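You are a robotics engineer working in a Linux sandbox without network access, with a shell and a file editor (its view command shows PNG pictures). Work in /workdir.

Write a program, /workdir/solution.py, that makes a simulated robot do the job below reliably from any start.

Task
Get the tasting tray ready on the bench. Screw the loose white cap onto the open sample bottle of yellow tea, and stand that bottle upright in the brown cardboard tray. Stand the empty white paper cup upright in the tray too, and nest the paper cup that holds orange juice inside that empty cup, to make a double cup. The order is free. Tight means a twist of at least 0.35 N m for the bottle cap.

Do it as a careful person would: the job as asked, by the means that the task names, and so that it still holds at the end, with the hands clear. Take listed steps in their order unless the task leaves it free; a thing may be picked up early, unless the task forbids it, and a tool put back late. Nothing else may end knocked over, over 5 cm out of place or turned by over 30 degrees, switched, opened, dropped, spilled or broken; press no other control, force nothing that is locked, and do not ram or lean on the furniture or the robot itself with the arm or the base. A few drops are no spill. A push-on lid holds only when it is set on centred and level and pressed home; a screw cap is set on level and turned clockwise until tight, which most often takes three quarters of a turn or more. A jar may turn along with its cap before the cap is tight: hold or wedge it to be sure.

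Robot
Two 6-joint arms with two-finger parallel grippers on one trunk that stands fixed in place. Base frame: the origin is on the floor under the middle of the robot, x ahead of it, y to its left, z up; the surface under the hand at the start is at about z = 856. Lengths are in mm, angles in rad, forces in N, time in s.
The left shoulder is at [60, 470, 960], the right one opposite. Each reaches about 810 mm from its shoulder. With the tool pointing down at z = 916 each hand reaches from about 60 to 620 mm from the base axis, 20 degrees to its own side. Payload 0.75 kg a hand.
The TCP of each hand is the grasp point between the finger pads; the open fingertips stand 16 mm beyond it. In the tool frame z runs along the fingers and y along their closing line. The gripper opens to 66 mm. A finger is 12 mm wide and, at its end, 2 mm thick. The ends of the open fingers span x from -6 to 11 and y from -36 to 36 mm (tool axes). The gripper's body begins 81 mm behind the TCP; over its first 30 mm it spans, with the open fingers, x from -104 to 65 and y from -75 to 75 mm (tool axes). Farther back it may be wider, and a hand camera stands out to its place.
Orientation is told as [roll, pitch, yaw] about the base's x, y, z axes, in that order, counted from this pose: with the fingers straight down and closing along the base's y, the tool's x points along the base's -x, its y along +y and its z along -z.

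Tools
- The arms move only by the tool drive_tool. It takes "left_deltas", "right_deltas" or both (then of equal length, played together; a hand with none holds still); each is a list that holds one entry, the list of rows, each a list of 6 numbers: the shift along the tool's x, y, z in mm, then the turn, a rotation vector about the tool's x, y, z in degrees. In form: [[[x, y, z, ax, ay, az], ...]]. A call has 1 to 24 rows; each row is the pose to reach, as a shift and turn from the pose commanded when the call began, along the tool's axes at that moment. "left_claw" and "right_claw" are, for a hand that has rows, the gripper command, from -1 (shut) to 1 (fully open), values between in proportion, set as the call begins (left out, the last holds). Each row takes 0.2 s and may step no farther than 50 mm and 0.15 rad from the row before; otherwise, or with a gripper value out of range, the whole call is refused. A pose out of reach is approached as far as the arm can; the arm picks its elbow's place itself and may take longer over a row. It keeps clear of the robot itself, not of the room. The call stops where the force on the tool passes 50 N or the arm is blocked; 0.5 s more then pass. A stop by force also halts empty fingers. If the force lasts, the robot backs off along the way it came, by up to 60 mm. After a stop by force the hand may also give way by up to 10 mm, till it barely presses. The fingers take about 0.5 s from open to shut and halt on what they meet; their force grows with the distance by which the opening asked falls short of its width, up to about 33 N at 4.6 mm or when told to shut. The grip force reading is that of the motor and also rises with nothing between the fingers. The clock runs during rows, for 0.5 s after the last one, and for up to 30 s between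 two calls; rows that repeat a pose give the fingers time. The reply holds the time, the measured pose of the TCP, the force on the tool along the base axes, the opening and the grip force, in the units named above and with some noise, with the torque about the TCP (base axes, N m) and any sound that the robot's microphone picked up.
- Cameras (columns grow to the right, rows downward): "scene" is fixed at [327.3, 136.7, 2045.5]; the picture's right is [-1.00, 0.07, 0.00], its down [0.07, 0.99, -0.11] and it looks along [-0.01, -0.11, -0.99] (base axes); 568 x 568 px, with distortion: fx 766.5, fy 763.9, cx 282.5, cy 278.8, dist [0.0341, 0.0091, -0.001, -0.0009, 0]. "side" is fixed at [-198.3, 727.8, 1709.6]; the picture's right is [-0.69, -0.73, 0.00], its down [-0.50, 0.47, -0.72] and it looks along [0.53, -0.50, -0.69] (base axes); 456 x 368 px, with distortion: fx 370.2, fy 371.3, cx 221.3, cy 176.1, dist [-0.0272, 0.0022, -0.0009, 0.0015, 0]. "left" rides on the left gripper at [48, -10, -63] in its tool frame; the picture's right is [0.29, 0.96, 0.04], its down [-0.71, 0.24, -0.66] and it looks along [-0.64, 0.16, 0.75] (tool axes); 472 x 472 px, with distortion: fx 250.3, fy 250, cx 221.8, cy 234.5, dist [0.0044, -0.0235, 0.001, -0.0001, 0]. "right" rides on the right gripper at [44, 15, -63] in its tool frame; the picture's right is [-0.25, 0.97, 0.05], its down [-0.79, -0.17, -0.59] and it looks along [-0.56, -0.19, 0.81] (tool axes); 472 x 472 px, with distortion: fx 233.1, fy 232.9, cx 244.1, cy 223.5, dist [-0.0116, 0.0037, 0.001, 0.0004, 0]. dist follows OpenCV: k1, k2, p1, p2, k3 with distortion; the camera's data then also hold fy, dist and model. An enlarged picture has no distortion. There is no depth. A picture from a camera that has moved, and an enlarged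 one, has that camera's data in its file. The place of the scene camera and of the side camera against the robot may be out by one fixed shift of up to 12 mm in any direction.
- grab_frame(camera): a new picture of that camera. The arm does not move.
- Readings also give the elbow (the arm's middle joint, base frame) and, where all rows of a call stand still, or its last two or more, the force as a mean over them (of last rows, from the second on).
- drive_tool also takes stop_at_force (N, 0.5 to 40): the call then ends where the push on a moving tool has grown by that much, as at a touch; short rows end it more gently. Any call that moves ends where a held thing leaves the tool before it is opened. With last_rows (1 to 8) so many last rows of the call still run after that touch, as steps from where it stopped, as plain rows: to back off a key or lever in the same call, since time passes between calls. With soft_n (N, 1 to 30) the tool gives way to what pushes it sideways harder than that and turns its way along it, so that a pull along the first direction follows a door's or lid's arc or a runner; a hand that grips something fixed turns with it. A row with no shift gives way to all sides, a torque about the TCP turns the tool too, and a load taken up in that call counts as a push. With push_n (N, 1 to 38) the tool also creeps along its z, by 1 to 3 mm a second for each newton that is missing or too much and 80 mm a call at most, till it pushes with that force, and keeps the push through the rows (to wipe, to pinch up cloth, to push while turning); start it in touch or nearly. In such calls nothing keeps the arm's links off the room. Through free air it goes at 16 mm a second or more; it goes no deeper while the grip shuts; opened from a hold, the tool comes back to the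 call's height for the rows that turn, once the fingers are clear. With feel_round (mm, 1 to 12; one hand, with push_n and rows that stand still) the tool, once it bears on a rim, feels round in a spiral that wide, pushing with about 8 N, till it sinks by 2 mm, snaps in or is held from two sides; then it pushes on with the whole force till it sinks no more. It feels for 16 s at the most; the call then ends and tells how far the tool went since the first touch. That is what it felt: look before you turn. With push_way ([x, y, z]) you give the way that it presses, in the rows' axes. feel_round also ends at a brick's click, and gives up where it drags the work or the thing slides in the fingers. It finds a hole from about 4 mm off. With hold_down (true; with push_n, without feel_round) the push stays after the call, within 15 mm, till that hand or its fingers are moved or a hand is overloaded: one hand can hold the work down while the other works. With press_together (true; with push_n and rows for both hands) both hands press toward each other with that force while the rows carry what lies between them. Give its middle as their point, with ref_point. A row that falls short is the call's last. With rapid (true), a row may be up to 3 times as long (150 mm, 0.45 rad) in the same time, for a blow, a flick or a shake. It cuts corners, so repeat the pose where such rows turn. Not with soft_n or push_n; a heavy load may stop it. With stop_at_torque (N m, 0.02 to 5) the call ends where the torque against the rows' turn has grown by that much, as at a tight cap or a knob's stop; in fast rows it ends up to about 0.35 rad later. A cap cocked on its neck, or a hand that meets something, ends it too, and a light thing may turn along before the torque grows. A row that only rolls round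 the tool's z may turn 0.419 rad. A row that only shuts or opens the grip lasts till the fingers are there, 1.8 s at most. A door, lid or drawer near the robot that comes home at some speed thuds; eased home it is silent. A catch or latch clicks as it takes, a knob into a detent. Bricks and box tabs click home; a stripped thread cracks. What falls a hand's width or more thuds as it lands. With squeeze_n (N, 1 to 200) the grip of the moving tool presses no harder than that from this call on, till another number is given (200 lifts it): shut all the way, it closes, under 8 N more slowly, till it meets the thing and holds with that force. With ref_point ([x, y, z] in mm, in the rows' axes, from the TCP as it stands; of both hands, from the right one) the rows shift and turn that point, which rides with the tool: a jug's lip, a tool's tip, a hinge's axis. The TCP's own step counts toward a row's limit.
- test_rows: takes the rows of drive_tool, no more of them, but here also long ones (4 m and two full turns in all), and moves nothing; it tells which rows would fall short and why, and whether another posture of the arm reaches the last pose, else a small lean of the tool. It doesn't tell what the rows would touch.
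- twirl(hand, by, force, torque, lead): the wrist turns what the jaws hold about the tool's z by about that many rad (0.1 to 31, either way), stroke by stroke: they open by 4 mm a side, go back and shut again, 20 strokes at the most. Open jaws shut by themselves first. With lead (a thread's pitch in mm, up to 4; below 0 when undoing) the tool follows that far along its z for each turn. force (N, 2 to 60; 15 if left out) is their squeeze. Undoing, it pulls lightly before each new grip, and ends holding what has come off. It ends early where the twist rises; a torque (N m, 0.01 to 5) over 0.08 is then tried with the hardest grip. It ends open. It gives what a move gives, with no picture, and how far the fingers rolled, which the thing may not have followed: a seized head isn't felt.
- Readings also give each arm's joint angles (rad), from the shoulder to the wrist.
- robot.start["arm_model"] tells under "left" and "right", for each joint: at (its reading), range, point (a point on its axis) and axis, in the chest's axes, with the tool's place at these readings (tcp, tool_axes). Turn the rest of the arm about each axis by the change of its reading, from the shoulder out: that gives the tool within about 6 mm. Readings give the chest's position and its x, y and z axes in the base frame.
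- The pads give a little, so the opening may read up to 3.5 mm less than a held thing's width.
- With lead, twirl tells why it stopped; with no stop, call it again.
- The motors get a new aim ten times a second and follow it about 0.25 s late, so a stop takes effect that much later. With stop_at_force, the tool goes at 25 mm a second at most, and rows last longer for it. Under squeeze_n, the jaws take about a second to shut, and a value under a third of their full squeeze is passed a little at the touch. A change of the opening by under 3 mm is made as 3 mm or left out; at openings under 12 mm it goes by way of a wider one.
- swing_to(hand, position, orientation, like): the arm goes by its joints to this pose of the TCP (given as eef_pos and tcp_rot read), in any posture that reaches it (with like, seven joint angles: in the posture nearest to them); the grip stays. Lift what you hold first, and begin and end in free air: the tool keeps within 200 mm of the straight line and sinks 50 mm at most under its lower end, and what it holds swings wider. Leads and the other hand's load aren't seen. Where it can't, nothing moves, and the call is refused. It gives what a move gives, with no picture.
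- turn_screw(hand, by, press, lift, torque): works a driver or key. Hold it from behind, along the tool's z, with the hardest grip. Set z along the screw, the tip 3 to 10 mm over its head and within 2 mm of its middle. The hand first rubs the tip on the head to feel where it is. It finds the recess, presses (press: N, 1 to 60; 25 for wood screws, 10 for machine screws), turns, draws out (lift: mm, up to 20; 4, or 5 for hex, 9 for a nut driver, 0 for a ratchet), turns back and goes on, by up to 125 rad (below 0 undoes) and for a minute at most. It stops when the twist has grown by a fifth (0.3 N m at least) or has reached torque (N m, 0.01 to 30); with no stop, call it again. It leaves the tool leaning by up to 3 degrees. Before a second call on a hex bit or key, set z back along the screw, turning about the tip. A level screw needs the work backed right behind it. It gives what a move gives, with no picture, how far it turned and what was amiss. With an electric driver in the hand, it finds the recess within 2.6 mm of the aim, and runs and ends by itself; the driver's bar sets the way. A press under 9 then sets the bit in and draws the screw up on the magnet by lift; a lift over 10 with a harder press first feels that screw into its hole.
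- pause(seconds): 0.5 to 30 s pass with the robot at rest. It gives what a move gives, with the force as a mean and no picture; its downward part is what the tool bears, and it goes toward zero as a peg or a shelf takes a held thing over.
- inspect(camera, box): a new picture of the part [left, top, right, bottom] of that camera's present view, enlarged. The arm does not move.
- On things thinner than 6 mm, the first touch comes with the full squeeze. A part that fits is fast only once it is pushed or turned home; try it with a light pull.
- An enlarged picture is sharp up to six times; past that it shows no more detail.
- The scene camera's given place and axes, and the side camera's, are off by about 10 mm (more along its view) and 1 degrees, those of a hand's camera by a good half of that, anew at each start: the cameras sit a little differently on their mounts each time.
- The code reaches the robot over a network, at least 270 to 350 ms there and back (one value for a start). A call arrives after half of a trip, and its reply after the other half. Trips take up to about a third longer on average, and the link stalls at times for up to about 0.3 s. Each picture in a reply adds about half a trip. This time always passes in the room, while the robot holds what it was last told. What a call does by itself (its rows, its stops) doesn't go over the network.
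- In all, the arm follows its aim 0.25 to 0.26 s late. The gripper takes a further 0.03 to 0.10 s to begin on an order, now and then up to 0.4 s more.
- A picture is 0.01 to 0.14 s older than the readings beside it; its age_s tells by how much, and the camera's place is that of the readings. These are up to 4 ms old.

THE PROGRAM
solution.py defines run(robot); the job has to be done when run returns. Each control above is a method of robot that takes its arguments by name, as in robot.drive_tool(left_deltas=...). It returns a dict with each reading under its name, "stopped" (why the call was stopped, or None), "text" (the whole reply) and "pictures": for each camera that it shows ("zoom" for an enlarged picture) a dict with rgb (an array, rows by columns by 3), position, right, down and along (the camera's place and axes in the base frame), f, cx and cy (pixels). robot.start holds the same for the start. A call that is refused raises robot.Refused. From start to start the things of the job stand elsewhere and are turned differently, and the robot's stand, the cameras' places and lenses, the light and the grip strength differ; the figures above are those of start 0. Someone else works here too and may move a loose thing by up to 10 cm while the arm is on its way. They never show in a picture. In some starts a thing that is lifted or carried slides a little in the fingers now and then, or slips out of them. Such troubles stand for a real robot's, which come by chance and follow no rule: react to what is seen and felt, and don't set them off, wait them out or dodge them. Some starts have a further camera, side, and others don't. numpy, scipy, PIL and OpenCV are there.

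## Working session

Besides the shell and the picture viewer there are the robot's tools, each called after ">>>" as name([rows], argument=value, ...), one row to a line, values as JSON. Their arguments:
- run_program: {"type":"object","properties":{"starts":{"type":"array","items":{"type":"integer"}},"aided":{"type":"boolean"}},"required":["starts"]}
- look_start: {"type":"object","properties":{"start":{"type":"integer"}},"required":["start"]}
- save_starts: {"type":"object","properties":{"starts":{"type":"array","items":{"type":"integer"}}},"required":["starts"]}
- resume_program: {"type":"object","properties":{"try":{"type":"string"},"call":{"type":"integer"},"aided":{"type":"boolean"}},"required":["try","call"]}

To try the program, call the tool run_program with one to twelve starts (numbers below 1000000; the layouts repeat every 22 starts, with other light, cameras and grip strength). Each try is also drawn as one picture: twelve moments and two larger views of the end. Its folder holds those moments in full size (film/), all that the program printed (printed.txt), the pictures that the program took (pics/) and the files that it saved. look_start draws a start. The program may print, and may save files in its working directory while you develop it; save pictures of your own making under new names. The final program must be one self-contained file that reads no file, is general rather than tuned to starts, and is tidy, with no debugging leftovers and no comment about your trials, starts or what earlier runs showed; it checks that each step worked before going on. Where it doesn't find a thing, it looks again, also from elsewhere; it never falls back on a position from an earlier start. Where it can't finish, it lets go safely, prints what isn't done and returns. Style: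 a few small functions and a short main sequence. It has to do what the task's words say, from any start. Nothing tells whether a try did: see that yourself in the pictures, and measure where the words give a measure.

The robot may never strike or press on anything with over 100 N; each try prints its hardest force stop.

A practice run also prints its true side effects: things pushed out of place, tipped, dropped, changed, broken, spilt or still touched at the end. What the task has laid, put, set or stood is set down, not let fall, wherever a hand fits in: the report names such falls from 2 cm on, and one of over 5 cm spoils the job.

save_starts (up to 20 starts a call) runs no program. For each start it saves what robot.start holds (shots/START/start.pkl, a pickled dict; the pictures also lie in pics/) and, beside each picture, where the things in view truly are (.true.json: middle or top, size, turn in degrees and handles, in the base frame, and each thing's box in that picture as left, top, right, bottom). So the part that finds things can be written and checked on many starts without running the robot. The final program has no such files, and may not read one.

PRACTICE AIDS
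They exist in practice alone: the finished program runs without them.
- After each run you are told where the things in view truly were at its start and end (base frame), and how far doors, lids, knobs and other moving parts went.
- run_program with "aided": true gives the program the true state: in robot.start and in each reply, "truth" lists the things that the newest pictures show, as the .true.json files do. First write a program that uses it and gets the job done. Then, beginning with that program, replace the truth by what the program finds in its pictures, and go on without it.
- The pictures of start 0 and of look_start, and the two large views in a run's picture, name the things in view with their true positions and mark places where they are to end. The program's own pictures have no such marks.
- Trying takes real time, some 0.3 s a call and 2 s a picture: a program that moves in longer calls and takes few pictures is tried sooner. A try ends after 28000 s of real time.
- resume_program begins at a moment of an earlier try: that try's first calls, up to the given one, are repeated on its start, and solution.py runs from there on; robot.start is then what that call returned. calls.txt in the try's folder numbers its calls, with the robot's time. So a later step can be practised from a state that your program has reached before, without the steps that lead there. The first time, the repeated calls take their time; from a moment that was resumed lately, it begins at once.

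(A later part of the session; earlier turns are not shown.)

```bash
cd /workdir && wc -l src/*.py && cat src/d_job.py
```

```text
  328 src/a_head.py
  167 src/b_see.py
  146 src/c_plan.py
  331 src/d_job.py
   46 src/z_dev.py
 1018 total


def measure_bench(bench, arms, views):
    """Calibrate the arms, and find the bench's height, by the cap that lies on it, and its front edge."""
    matches = calibrate(arms, views)
    note("matches", matches); np.save("err.npy", [arm.errors for arm in arms])
    require(matches > 300, "the pictures did not fit together")
    top = best_circle(views, CAP, WORK_MIDDLE + (ROUGH_BENCH + CAP.mark) * UP, WORK_REACH, 2, (-12, -4, 4, 12))[0]
    top, vote = best_circle(views[::2], CAP, top, 8, 0.5, np.arange(-7, 7.1, 0.5))
    note("level vote %.2f" % vote)
    require(vote > CAP.sure, "the cap was not found")
    bench.level = top[2] - CAP.mark
    bench.front = find_front(views, bench.level)


def look_around(bench, arms, outward):
    """Find the tray and the things anew."""
    def spot(thing):
        foot = find(bench, views, thing, WORK_MIDDLE, WORK_REACH, thing.sure)
        if foot is not None:
            bench.feet[thing] = foot
        return foot is not None

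    views = survey(arms, outward)
    if bench.front is None:
        measure_bench(bench, arms, views)
    bench.tray = find_tray(views, bench.level)
    bench.feet.clear()
    spot(BOTTLE if spot(CAP) else CAPPED)
    if not spot(DOUBLE):
        spot(EMPTY), spot(JUICE)
    note(bench.level, np.array(bench.front) * [100, 1], bench.tray[0], bench.tray[2])


def locate(bench, arm, thing):
    """Look again, from close by, where a thing stands."""
    foot = find(bench, [arm.look()], thing, bench.feet[thing], 14, 0.33)
    require(foot is not None, f"the {thing.name} is not where it was expected")
    note("moved", foot - bench.feet[thing])
    bench.feet[thing] = foot
    return foot


def travel(bench, arm, place, axes):
    """Up, across and down."""
    here, now = arm.pose()
    way = plan_way(bench, arm, place, axes)
    if way[0][0][2] > here[2] + 2:
        arm.lift(way[0][0][2] - here[2])
        if arm.load:
            check_load(arm)
    if Rotation.from_matrix(now.T @ axes).magnitude() > 2.1 and abs(arm["joint angles"][-1]) > 1:
        arm.roll(0, 8 if arm.load else 23)
    for corner in way[1:]:
        arm.move(*corner, 15 if arm.load else 25)
    if way[-1][0][2] > place[2] + 2:
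        arm.nudge(*way[-1], (3, 3, 10))
    if arm.load: arm.look()  # dev
    arm.move(place, axes, 10)


def park(bench, arm):
    place = np.array([280, 360 * arm.sign, bench.level + 235])
    if np.linalg.norm(arm.pose()[0] - place) > 50:
        travel(bench, arm, place, arm.facing(place, 0))


def above(thing, foot, axes):
    """Where the hand waits over a thing."""
    return grip_place(thing, foot, axes) + (thing.height - thing.hold + 45) * UP


def pick(bench, arm, thing, axes):
    travel(bench, arm, above(thing, bench.feet[thing], axes), axes)
    arm.approach(grip_place(thing, locate(bench, arm, thing), axes), axes, (38, 22, 8))
    arm.look()  # dev
    arm.grip(thing)
    if thing not in (BOTTLE, CAPPED): arm.look()  # dev
    note("offset", arm.pose()[1].T @ (bench.feet[thing] + thing.hold * UP - arm.pose()[0]))
    arm.load, arm.taken_with, arm.label = thing, axes, None
    arm.sag = (grip_place(thing, bench.feet[thing], axes) - arm.pose()[0])[2]
    check_load(arm)
    arm.lift(30)
    check_load(arm)
    if thing not in (BOTTLE, CAPPED): arm.look()  # dev


def settle_cup(arm, level, axes):
    """Let the juice calm down, then sink to `level` without pressing. Sloshing or wedged askew, light cups tip over."""
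    for tries_left in (2, 1, 0):
        arm.call("pause", seconds=5)
        for _ in range(6):
            here = arm.pose()[0]
            if here[2] < level + 1.2 or arm.has_landed():
                break
            arm.move(here + 0.65 * (level - here[2]) * UP, axes, 1.5)
        if not (arm.has_landed() and tries_left):
            break
        level = max(level, (level + arm.pose()[0][2]) / 2 + 1)
        arm.lift(16)
    arm.call("pause", seconds=6)


def lower(arm, foot, axes, stops=()):
    """Set down what the hand carries, and draw the hand off it."""
    thing = arm.load
    place = grip_place(thing, foot, axes) + (1 - arm.sag) * UP
    if thing in (JUICE, DOUBLE):
        arm.approach(place + 16 * UP, axes, stops, slack=(1.5, 1.5, 5))
        settle_cup(arm, place[2] + 1, axes)
    else:
        arm.approach(place, axes, (20, 6), slack=(1.5, 1.5, 1))
    arm.check_grip(thing)
    arm.look()  # dev
    arm.release()
    arm.move(above(thing, foot, axes) + 10 * UP, axes, 8)


def put(bench, arm, foot, axes):
    thing = arm.load
    travel(bench, arm, grip_place(thing, foot, axes) + 30 * UP, axes)
    lower(arm, foot, axes)
    bench.feet[thing] = foot
    locate(bench, arm, thing)


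def carry(bench, arm, thing, goal):
    take, leave = plan_carry(bench, arm, thing, goal, 85 if bench.outside_tray(goal) < 0 else 45)
    pick(bench, arm, thing, take)
    put(bench, arm, goal, leave)


def nest(bench, arm):
    take, leave = plan_carry(bench, arm, JUICE, bench.feet[EMPTY] + NESTED * UP, 75, EMPTY)
    pick(bench, arm, JUICE, take)
    aside = 40 * unit(leave[:, 0] * LEVEL) - 65 * leave[:, 1]  # so that the one cup does not hide the other
    travel(bench, arm, grip_place(JUICE, bench.feet[EMPTY], leave) + 95 * UP + aside, leave)
    foot = locate(bench, arm, EMPTY)
    arm.move(grip_place(JUICE, foot, leave) + 95 * UP, leave, 10)
    lower(arm, foot + NESTED * UP, leave, (46, 32))
    del bench.feet[EMPTY], bench.feet[JUICE]
    bench.feet[DOUBLE] = foot
    locate(bench, arm, DOUBLE)


def steady(bench, right, bottle):
    """Hold the standing bottle by its body."""
    axes = right.facing(bench.feet[bottle], 45)
    travel(bench, right, bench.feet[bottle] + 215 * UP - 70 * unit(axes[:, 2] * LEVEL), axes)
    place = locate(bench, right, bottle) + STEADY_HEIGHT * UP
    axes = plan_steady(bench, right, bench.feet[bottle])[1]
    start = place - STEADY_RUN * axes[:, 2]
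    right.swing(start + 90 * UP - 40 * axes[:, 2], axes)
    right.move(start + 50 * UP, axes, 10)
    right.move(start, axes, 6)
    right.nudge(start, axes, (2, 2, 3))
    right.approach(place, axes, (36, 20, 7), axes[:, 2], (1.5, 1.5, 4))
    right.grip(bottle)


def leave_bottle(bench, right):
    place, axes = right.pose()
    right.move(place + 45 * UP, axes, 8)
    right.move(place + 100 * UP - (STEADY_RUN + 40) * axes[:, 2], axes, 12)
    place = np.array([300, -150, bench.level + 240])
    right.swing(place, right.facing(place, 20))


def find_thread(left, on_rim):
    """Push lightly. While the cap rests on the rim, circle and turn it, backwards first, till it drops or catches."""
    left.drive(STILL * 8, push_n=5)
    part = np.linspace(0, 1, 25)[1:]
    for radius in (3, 4, 3.5, 5, 4.5, 6):
        x, y, z = (on_rim - left.pose()[0]) @ left.reading()[1]
        left.look()  # dev
        note('sunk', x, y, z)
        if z < -7:
            return True
        circle = 2 * radius * np.sqrt(part * (1 - part)) * np.exp(1j * (8 * part + 2 * radius))
        rows = np.c_[x + circle.real, y + circle.imag, np.zeros((24, 3)), 170 * part * np.sign(left["joint angles"][-1] - 1)]
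        if left.drive(rows, push_n=5, stop_at_torque=0.25)["stopped"]:
            return True
    return left.pose()[0][2] < on_rim[2] - 5


def seat_cap(bench, left, wound):
    """Look at the neck from two sides, and lower the cap over it."""
    axes = turn(180 * UP) @ wound
    over = grip_place(CAP, bench.feet[BOTTLE] + (BOTTLE.height + 35) * UP, axes)
    aside = 20 * axes[:, 0]  # so that the cap does not hide the neck
    travel(bench, left, over + aside, wound)
    from_one_side = locate(bench, left, BOTTLE)
    left.roll(WOUND - 180, 13)
    left.move(over - aside, axes, 10)
    bench.feet[BOTTLE] = (from_one_side + locate(bench, left, BOTTLE)) / 2
    on_rim = grip_place(CAP, bench.feet[BOTTLE] + (BOTTLE.height - left.sag) * UP, axes)
    left.approach(on_rim + 3 * UP, axes, (24, 7), slack=(0.7, 0.7, 2.5))
    left.check_grip(CAP)
    require(find_thread(left, on_rim), "the cap did not go onto the neck")
    del bench.feet[CAP]
    bench.feet[CAPPED], left.load = bench.feet.pop(BOTTLE), None


def regrip_cap(left, place):
    """Let go gently, wind the wrist back and grip again."""
    left.drive(STILL * 2, -1, squeeze_n=4)
    left.release()
    left.roll(WOUND)
    left.nudge(place, left.pose()[1], (1.2, 1.2, 3))
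    left.grip(CAP)


def ease_tight(left):
    """Turn on in small steps till the twist is well over the thread's drag, or stays that high while the pads slip."""
    twists = []
    for _ in range(16):
        left.drive([[0, 0, 0, 0, 0, 2.5]] * 2)
        twists.append(left["wrist_torque"][2])
        if twists[-1] > min(twists) + TWIST:
            return True
    return min(twists[-8:]) > TWIST


def screw_down(left, place):
    """Run the cap down stroke by stroke. A stroke's stop springs back, so the last degrees are eased in."""
    for _ in range(6):
        left.look()  # dev
        stopped = left.roll(-WOUND, 13, push_n=4, stop_at_torque=0.4)["stopped"]
        regrip_cap(left, place)
        if stopped and ease_tight(left):
            left.look()  # dev
            return
    raise Unfinished("the cap did not come tight")


def double_cups(bench, left, right):
    outer = DOUBLE if DOUBLE in bench.feet else EMPTY
    if not bench.in_tray(outer):
        carry(bench, right, outer, plan_tray(bench, left, right)[0])
    if outer is EMPTY:
        nest(bench, right)


def close_bottle(bench, left, right):
    bottle = CAPPED if CAPPED in bench.feet else BOTTLE
    meeting = plan_meeting(bench, left, right, bottle)
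    if bottle is BOTTLE and (np.linalg.norm(meeting - bench.feet[CAP]) < 110 or
                             best_swivel(bench, left, CAP, bench.feet[CAP], 0, 80, BOTTLE)[0] > 1.5):
        carry(bench, left, CAP, plan_aside(bench, left, meeting))
    if np.linalg.norm(meeting - bench.feet[bottle]) > 0:
        carry(bench, left, bottle, meeting)
    if bottle is BOTTLE:
        pick(bench, left, CAP, best_swivel(bench, left, CAP, bench.feet[CAP], 0, 80)[1])
    park(bench, left)
    steady(bench, right, bottle)
    axes = left.facing(meeting, 0, WOUND)
    on_neck = (CAPPED.height - CAP.height) * UP
    if bottle is BOTTLE:
        seat_cap(bench, left, axes)
    else:
        travel(bench, left, above(CAPPED, bench.feet[CAPPED], axes), axes)
        left.approach(grip_place(CAP, locate(bench, left, CAPPED) + on_neck, axes), axes, (22, 8))
        left.grip(CAP)
    screw_down(left, grip_place(CAP, bench.feet[CAPPED] + on_neck, axes))
    bench.tight = True


def stand_bottle(bench, left, right):
    require(bench.tight, "its cap is not tight")
    carry(bench, left, CAPPED, plan_tray(bench, left, right)[1])


def clear_hands(bench, arms):
    """Let go and draw both hands back. What one still carries goes back to where it was taken."""
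    for arm in arms:
        if not (arm.load and arm.holds(arm.load)):
            arm.release()
        if arm.pose()[1][2, 2] > -0.3:  # only the hand round the bottle lies level
            leave_bottle(bench, arm)
        if arm.load in (None, CAP):
            park(bench, arm)
    for arm in arms:
        if arm.load:
            put(bench, arm, bench.feet[arm.load], arm.taken_with)
            park(bench, arm)


WOUND, TWIST = 150, 0.48
STEPS = [("the cap is not tight on the bottle", lambda bench: bench.tight, close_bottle),
         ("the bottle does not stand in the tray", lambda bench: bench.in_tray(CAPPED), stand_bottle),
         ("the cups are not doubled in the tray", lambda bench: bench.in_tray(DOUBLE), double_cups)]


def tried(action, *args):
    try:
        action(*args)
    except Unfinished as trouble:
        print("setback:", trouble); note("TROUBLE", trouble)
        return False
    return True


def work(bench, arms):
    """Look, and do the steps that are still missing, till a look shows them all done."""
    failed = []
    for attempt in range(9):
        if not tried(look_around, bench, arms, 30 * (attempt // 2 % 3)):
            continue
        to_do = [step for _, done, step in STEPS if not done(bench) and failed.count(step) < 3]
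        if not to_do:
            return
        for step in to_do:
            worked = tried(step, bench, *arms)
            if not any(tried(clear_hands, bench, arms) for _ in range(3)):
                return
            if not worked:
                failed.append(step)
                break


def run(robot):
    readings, bench = dict(robot.start), Bench()
    arms = [Arm(robot, side, readings) for side in ("left", "right")]
    work(bench, arms)
    for arm in arms:
        if arm.load:
            place, axes = arm.pose()
            tried(lower, arm, bench.ground(place), axes)
    for missing, done, _ in STEPS:
        if not done(bench):
            print("not done:", missing)
```

```bash
cd /workdir && cat src/a_head.py
```

```text
"""Get the tasting tray ready: cap the sample bottle, stand it in the tray, and double the cups there.

The hands first look around and calibrate their joints and cameras from those pictures.
All places below are in that calibrated frame, in mm.
"""
from dataclasses import dataclass, replace
from itertools import combinations, product

import cv2
import numpy as np
from scipy.optimize import least_squares
from scipy.spatial.transform import Rotation

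UP = np.array([0.0, 0.0, 1.0])
LEVEL = 1 - UP
STILL = [[0] * 6]
FINGERS_DOWN = np.diag([-1.0, 1.0, -1.0])
JOINTS = [0, 1, 3, 4, 5, 6]  # the readings that belong to real joints
ARM_LENGTH, HAND_LENGTH = 606.0, 200.0  # shoulder to wrist, wrist to TCP
ROUGH_BENCH = 860.0
# Likely size of an arm's errors: joint zeros (deg), camera shift (mm), camera turn (deg).
ERROR_SIZE = np.array([1, .4, .5, 2.5, 1.5, 2, 6, 4, 6, .35, .35, .01])
# Where the left hand looks around (the right one mirrors it): x, y, height, lean, tilt, yaw.
SURVEY = [(290, 340, 290, 0, 0, -20), (390, 340, 250, 10, 20, 15), (450, 260, 230, 0, 0, -55),
          (440, 160, 230, -10, 25, -25), (350, 140, 260, 0, 5, 0), (290, 150, 220, 15, 40, -15),
          (270, 240, 230, -10, 15, 25), (350, 270, 230, 0, 45, -45), (340, 230, 270, 10, -10, -35),
          (300, 320, 220, -15, 15, -70), (260, 370, 260, 0, 30, -25)]


class Unfinished(Exception):
    """A step could not be done."""


def require(condition, trouble):
    if not condition:
        raise Unfinished(trouble)


def excess(value, limit, scale):
    return (np.maximum(value - limit, 0) / scale) ** 2


def unit(v):
    return v / np.linalg.norm(v, axis=-1, keepdims=True)


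def turn(degrees):
    return Rotation.from_rotvec(degrees, degrees=True).as_matrix()


def attitude(lean, tilt, yaw):
    """Tool axes for fingers that point `tilt` degrees from straight down, towards `yaw`."""
    return Rotation.from_euler("xyz", [lean, -tilt, yaw], degrees=True).as_matrix() @ FINGERS_DOWN


class View:
    """A picture of a hand camera, with the camera's place and axes."""

    def __init__(self, arm, picture):
        self.arm, self.rgb, self.joints = arm, picture["rgb"], arm.joint_lines()
        self.lens = np.array([[picture["f"], 0, picture["cx"]],
                              [0, picture.get("fy", picture["f"]), picture["cy"]], [0, 0, 1]])
        self.dist = np.array(picture.get("dist", np.zeros(5)), float)
        self.read = (np.array(picture["position"]), np.array([picture[k] for k in ("right", "down", "along")]).T)
        self.tool_axes = arm.reading()[1]
        self.correct(arm.errors)

    def correct(self, errors):
        place = self.read[0] + self.tool_axes @ errors[6:9]
        axes = turn(self.tool_axes @ errors[9:]) @ self.read[1]
        self.place, self.axes = corrected(place, axes, self.joints, errors)

    def rays(self, pixels):
        flat = cv2.undistortPoints(pixels.reshape(-1, 1, 2), self.lens, self.dist)[:, 0]
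        return unit(np.c_[flat, np.ones(len(flat))])

    def pixels(self, points):
        q = ((points - self.place) @ self.axes).astype(np.float32)
        depth = np.maximum(q[..., 2], 1e-3)
        x, y = np.clip(q[..., 0] / depth, -9, 9), np.clip(q[..., 1] / depth, -9, 9)
        k1, k2, p1, p2, k3 = self.dist.tolist()
        r = np.minimum(x * x + y * y, 2.0)
        gain = 1 + r * (k1 + r * (k2 + r * k3)) + 2 * (p1 * y + p2 * x)
        flat = np.stack([x * gain + p2 * r, y * gain + p1 * r], -1)
        return flat * np.float32(self.lens.diagonal()[:2]) + np.float32(self.lens[:2, 2])


def corrected(place, axes, joints, errors):
    """Where a pose on the hand truly is, given the errors of the joints' zeros."""
    spins = turn(joints[1] * errors[:6, None])
    for point, spin in zip(joints[0][::-1], spins[::-1]):
        place, axes = spin @ (place - point) + point, spin @ axes
    return place, axes


class Arm:
    """One arm, moved by its calibrated pose. Both arms share the newest readings."""

    def __init__(self, robot, side, readings):
        self.robot, self.side, self.readings = robot, side, readings
        self.model = robot.start["arm_model"][side]
        self.shoulder = self.joint_lines()[0][1]
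        self.sign = np.sign(self.shoulder[1])
        self.errors = np.zeros(len(ERROR_SIZE))
        self.pull = np.zeros(6)  # where each motor stands in its joint's play, from -1 to 1
        self.load, self.taken_with = None, None  # what the hand carries, and the tool axes that it was taken with
        self.sag, self.label = 0, None  # how much lower than meant it was gripped, and how it last looked

    def __getitem__(self, name):
        return np.array(self.readings[f"{self.side}_{name}"])

    def reading(self):
        return self["eef_pos"], Rotation.from_euler("xyz", self["tcp_rot"]).as_matrix() @ FINGERS_DOWN

    def pose(self):
        return corrected(*self.reading(), self.joint_lines(), self.errors)

    def joint_lines(self):
        """A point on each joint's axis, and that axis, from the shoulder out."""
        spin, shift, points, axes = np.eye(3), np.array(self.readings["chest position"]), [], []
        for j in JOINTS:
            points.append(spin @ self.model["point"][j] + shift)
            axes.append(unit(spin @ self.model["axis"][j]))
            more = turn(axes[-1] * np.degrees(self["joint angles"][j] - self.model["at"][j]))
            spin, shift = more @ spin, more @ (shift - points[-1]) + points[-1]
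        return np.array(points), np.array(axes)

    def facing(self, place, tilt, swivel=0):
        """Tool axes for fingers that point `tilt` degrees from straight down, `swivel` degrees off the arm's line."""
        out = place - self.shoulder
        return attitude(0, tilt, np.degrees(np.arctan2(out[1], out[0])) + swivel)

    def strain(self, place, axes, bend=1):
        """Above 0 where a pose stretches the arm far, or doesn't bend the wrist down (1) or up (-1)."""
        out = place - HAND_LENGTH * axes[:, 2] - self.shoulder
        stretch = np.linalg.norm(out)
        dip = np.arccos(min(stretch / ARM_LENGTH, 1)) - np.arcsin(out[2] / stretch)
        under_forearm = -np.cos(dip) * UP - np.sin(dip) * unit(out * LEVEL)
        return excess(stretch, 545, 12) + excess(0.25, bend * under_forearm @ axes[:, 2], 0.06)

    def call(self, tool, **args):
        try:
            reply = getattr(self.robot, tool)(**args)
        except self.robot.Refused as refusal:
            raise Unfinished(f"the {self.side} arm refused a move ({refusal})") from refusal
        self.readings.update(reply)
        return reply

    def effects(self):
        """How each joint shifts (mm) and turns (deg) the tool, per rad."""
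        points, lines = self.joint_lines()
        return np.c_[np.cross(lines, self["eef_pos"] - points), np.degrees(lines)].T

    def in_joints(self, step):
        return np.linalg.lstsq(self.effects(), step, rcond=0.003)[0]

    def play(self):
        """Half of the turn that each joint has to be told before it reverses. The shoulder's grows with the reach."""
        reach = np.linalg.norm((self.joint_lines()[0][4] - self.shoulder) * LEVEL)
        return np.array([4.5, 13 + 0.053 * reach, 15.5, 3, 8.5, 4]) / 2000

    def step_to(self, place, axes, start=None):
        here, now = start or self.pose()
        return np.r_[place - here, Rotation.from_matrix(axes @ now.T).as_rotvec(degrees=True)]

    def spare_shoulder(self, step):
        """The nearest step in which the shoulder, which sticks most, stays still. The wrist leans instead."""
        effects, weights = np.delete(self.effects(), 1, 1), np.repeat([1, 0.3], 3)
        return effects @ np.linalg.lstsq(effects * weights[:, None], step * weights, rcond=0.01)[0]

    def rows(self, step, pace):
        """Rows that take up the joints' play and ease along a straight step, at about `pace` mm a row."""
        count = int(np.ceil(max(np.linalg.norm(step[:3]) / pace, np.linalg.norm(step[3:]) / 5.5, 2)))
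        along = np.arange(1, min(count, 24) + 1)[:, None] / min(count, 24)
        turns = self.in_joints(step)
        take_up = self.effects() @ ((np.sign(turns) - self.pull) * self.play() * (np.abs(turns) > 0.001))
        steps = take_up + step * along ** 2 * (3 - 2 * along) * min(1, 24 / count)
        return (steps.reshape(-1, 3) @ self.reading()[1]).reshape(-1, 6)

    def drive(self, rows, claw=None, **options):
        options[f"{self.side}_deltas"] = [np.asarray(rows, float).tolist()]
        if claw is not None:
            options[f"{self.side}_claw"] = float(claw)
        before, (here, axes) = self["joint angles"], self.reading()
        shift, spin = np.reshape(rows[-1], (2, 3)) @ axes.T
        reply = self.call("drive_tool", **options)
        told = np.sign(self.in_joints(np.r_[shift, spin]))
        followed = told * (self["joint angles"] - before)[JOINTS] > 0.004
        short = self.in_joints(self.step_to(here + shift, turn(spin) @ axes, self.reading()))
        self.pull = np.where(followed, told, np.clip(self.pull + short / self.play(), -1, 1))
        return reply

    def follow(self, rows):
        stopped = self.drive(rows)["stopped"]
        require(not stopped, f"the {self.side} hand was held up ({stopped})")

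    def move(self, place, axes, pace=25):
        for _ in range(4):
            step = self.step_to(place, axes)
            rows = self.rows(step if abs(self.in_joints(step)[1]) > 0.008 else self.spare_shoulder(step), pace)
            self.follow(rows)
            if len(rows) < 24:
                break
        require(np.linalg.norm(self.pose()[0] - place) < 45, f"the {self.side} hand could not reach its goal")

    def nudge(self, place, axes, slack=(0.8, 0.8, 1.5)):
        """Take up what the soft joints have left of a move."""
        for _ in range(6):
            step = self.step_to(place, axes)
            if (np.abs(step[:3]) < slack).all() or self.has_landed():
                break
            step[np.abs(step) < np.r_[np.multiply(slack, 0.5), 1, 1, 1]] = 0
            self.follow(self.rows(self.spare_shoulder(step), 3))

    def approach(self, place, axes, stops, way=-UP, slack=(0.8, 0.8, 1.5)):
        """Ease the last stretch along `way`, getting back on the line at `stops` mm before the end."""
        for short in stops:
            self.move(place - short * way, axes, 6)
            self.nudge(place - way * ((place - self.pose()[0]) @ way), axes, (1.5, 1.5, 3))
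            if self.has_landed():
                return
        self.move(place, axes, 3)
        self.nudge(place, axes, slack)

    def lift(self, height):
        place, axes = self.pose()
        self.move(place + height * UP, axes, 8)

    def roll(self, to, pace=23, **options):
        """Turn the hand about its own axis till the last joint reads `to` degrees; less is clockwise."""
        by = np.degrees(self["joint angles"][-1]) - to
        count = min(24, int(abs(by) / pace) + 1)
        return self.drive(np.linspace(0, [0, 0, 0, 0, 0, by], count + 1)[1:], **options)

    def swing(self, place, axes):
        """Go by the joints, for ways on which the wrist passes through straight."""
        like = self["joint angles"] * [1, 1, 1, 1, 0, 0, 0]
        angles = Rotation.from_matrix(axes @ FINGERS_DOWN).as_euler("xyz")
        self.call("swing_to", hand=self.side, position=place.tolist(), orientation=angles.tolist(), like=like.tolist())

    def holds(self, thing):
        return thing.widths[0] < self["grip_width"] < thing.widths[1]

    def has_landed(self):
        """Whether the load bears on something. It does so early where it has slid in the fingers."""
        return self.load and (self["force"][2] > 16 or self["grip_force"] > 1.2 * self.load.squeeze)

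    def check_grip(self, thing):
        require(self.holds(thing), f"the {thing.name} is not in the {self.side} hand")

    def grip(self, thing):
        self.drive(STILL * 4, -1, squeeze_n=thing.squeeze)
        self.check_grip(thing)

    def release(self):
        """Open the hand. Where something halts the fingers, rise a little and try again."""
        for _ in range(3):
            self.drive(STILL, 1)
            if self["grip_width"] > 62:
                self.load = None
                return
            self.lift(5)
        raise Unfinished(f"the {self.side} hand did not open")

    def look(self):
        return View(self, self.robot.grab_frame(camera=self.side)["pictures"][self.side])


def survey(arms, outward=0):
    """Look at the bench from many poses with both hands."""
    views = []
    for x, y, height, lean, tilt, yaw in SURVEY:
        rows = [arm.rows(arm.step_to(np.array([x, (y + outward) * arm.sign, ROUGH_BENCH + height]),
                                     attitude(lean * arm.sign, tilt, yaw * arm.sign)), 28) for arm in arms]
        count = min(24, max(map(len, rows)) + 1)
        arms[0].call("drive_tool", **{f"{arm.side}_deltas": [np.pad(r, ((0, count - len(r)), (0, 0)), "edge").tolist()]
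                                      for arm, r in zip(arms, rows)})
        views += [arm.look() for arm in arms]
    return views


def match_features(views):
    """For each feature seen in two views: the views' numbers, its number in the first, and both rays in camera axes."""
    sift = cv2.SIFT_create(1500, contrastThreshold=0.02, enable_precise_upscale=True)
    spots, looks, pairs, rays = [], [], [], []
    for view in views:
        keys, codes = sift.detectAndCompute(cv2.cvtColor(view.rgb, cv2.COLOR_RGB2GRAY), None)
        spots.append(np.array([key.pt for key in keys]))
        looks.append(np.sqrt(codes / codes.sum(1, keepdims=True)))
    for i, j in combinations(range(len(views)), 2):
        unlike = 1 - looks[i] @ looks[j].T
        best, two = unlike.argmin(1), np.partition(unlike, 1, axis=1)
        good = (unlike.argmin(0)[best] == np.arange(len(best))) & (two[:, 0] < 0.6 * two[:, 1])
        good &= np.linalg.norm(spots[i] - spots[j][best], axis=1) > 4  # the fingers never move in the picture
        if good.any():
            pairs += [(i, j, feature) for feature in np.flatnonzero(good)]
            rays.append(np.stack([views[i].rays(spots[i][good]), views[j].rays(spots[j][best[good]])], 1))
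    return np.array(pairs), np.vstack(rays)


def calibrate(arms, views):
    """Find the errors of both arms that make all rays to the same feature meet. Returns how many matches agree."""
    pairs, rays = match_features(views)

    def misses(guess, pooled):
        for arm, errors in zip(arms, guess.reshape(2, -1)):
            arm.errors = errors * ERROR_SIZE
        for view in views:
            view.correct(view.arm.errors)
        places = np.array([view.place for view in views])
        first, second = np.einsum("nkij,nkj->kni", np.array([view.axes for view in views])[pairs[:, :2]], rays)
        base = places[pairs[:, 0]] - places[pairs[:, 1]]
        apart, sweep = np.cross(second, first), np.cross(base, second)
        group = pairs[:, 2] * len(views) + pairs[:, 0] if pooled else np.arange(len(pairs))
        nearness = np.bincount(group, (apart * sweep).sum(1))[group] / np.bincount(group, (sweep ** 2).sum(1))[group]
        return unit(first + np.clip(nearness, 0, 0.01)[:, None] * base) - second

    def costs(guess, scale, pooled):
        miss = misses(guess, pooled) / scale
        size = (miss ** 2).sum(1, keepdims=True) + 1e-12
        return np.r_[(miss * np.sqrt(np.log1p(size) / size)).ravel(), guess]

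    guess = np.zeros(2 * len(ERROR_SIZE))
    for scale, pooled in ((0.05, False), (0.012, False), (0.003, False), (0.005, True), (0.002, True)):
        near = np.linalg.norm(misses(guess, pooled), axis=1) < 5 * scale
        pairs, rays = pairs[near], rays[near]
        guess = least_squares(costs, guess, args=(scale, pooled), max_nfev=8).x
    return np.sum(np.linalg.norm(misses(guess, True), axis=1) < 0.003)
```

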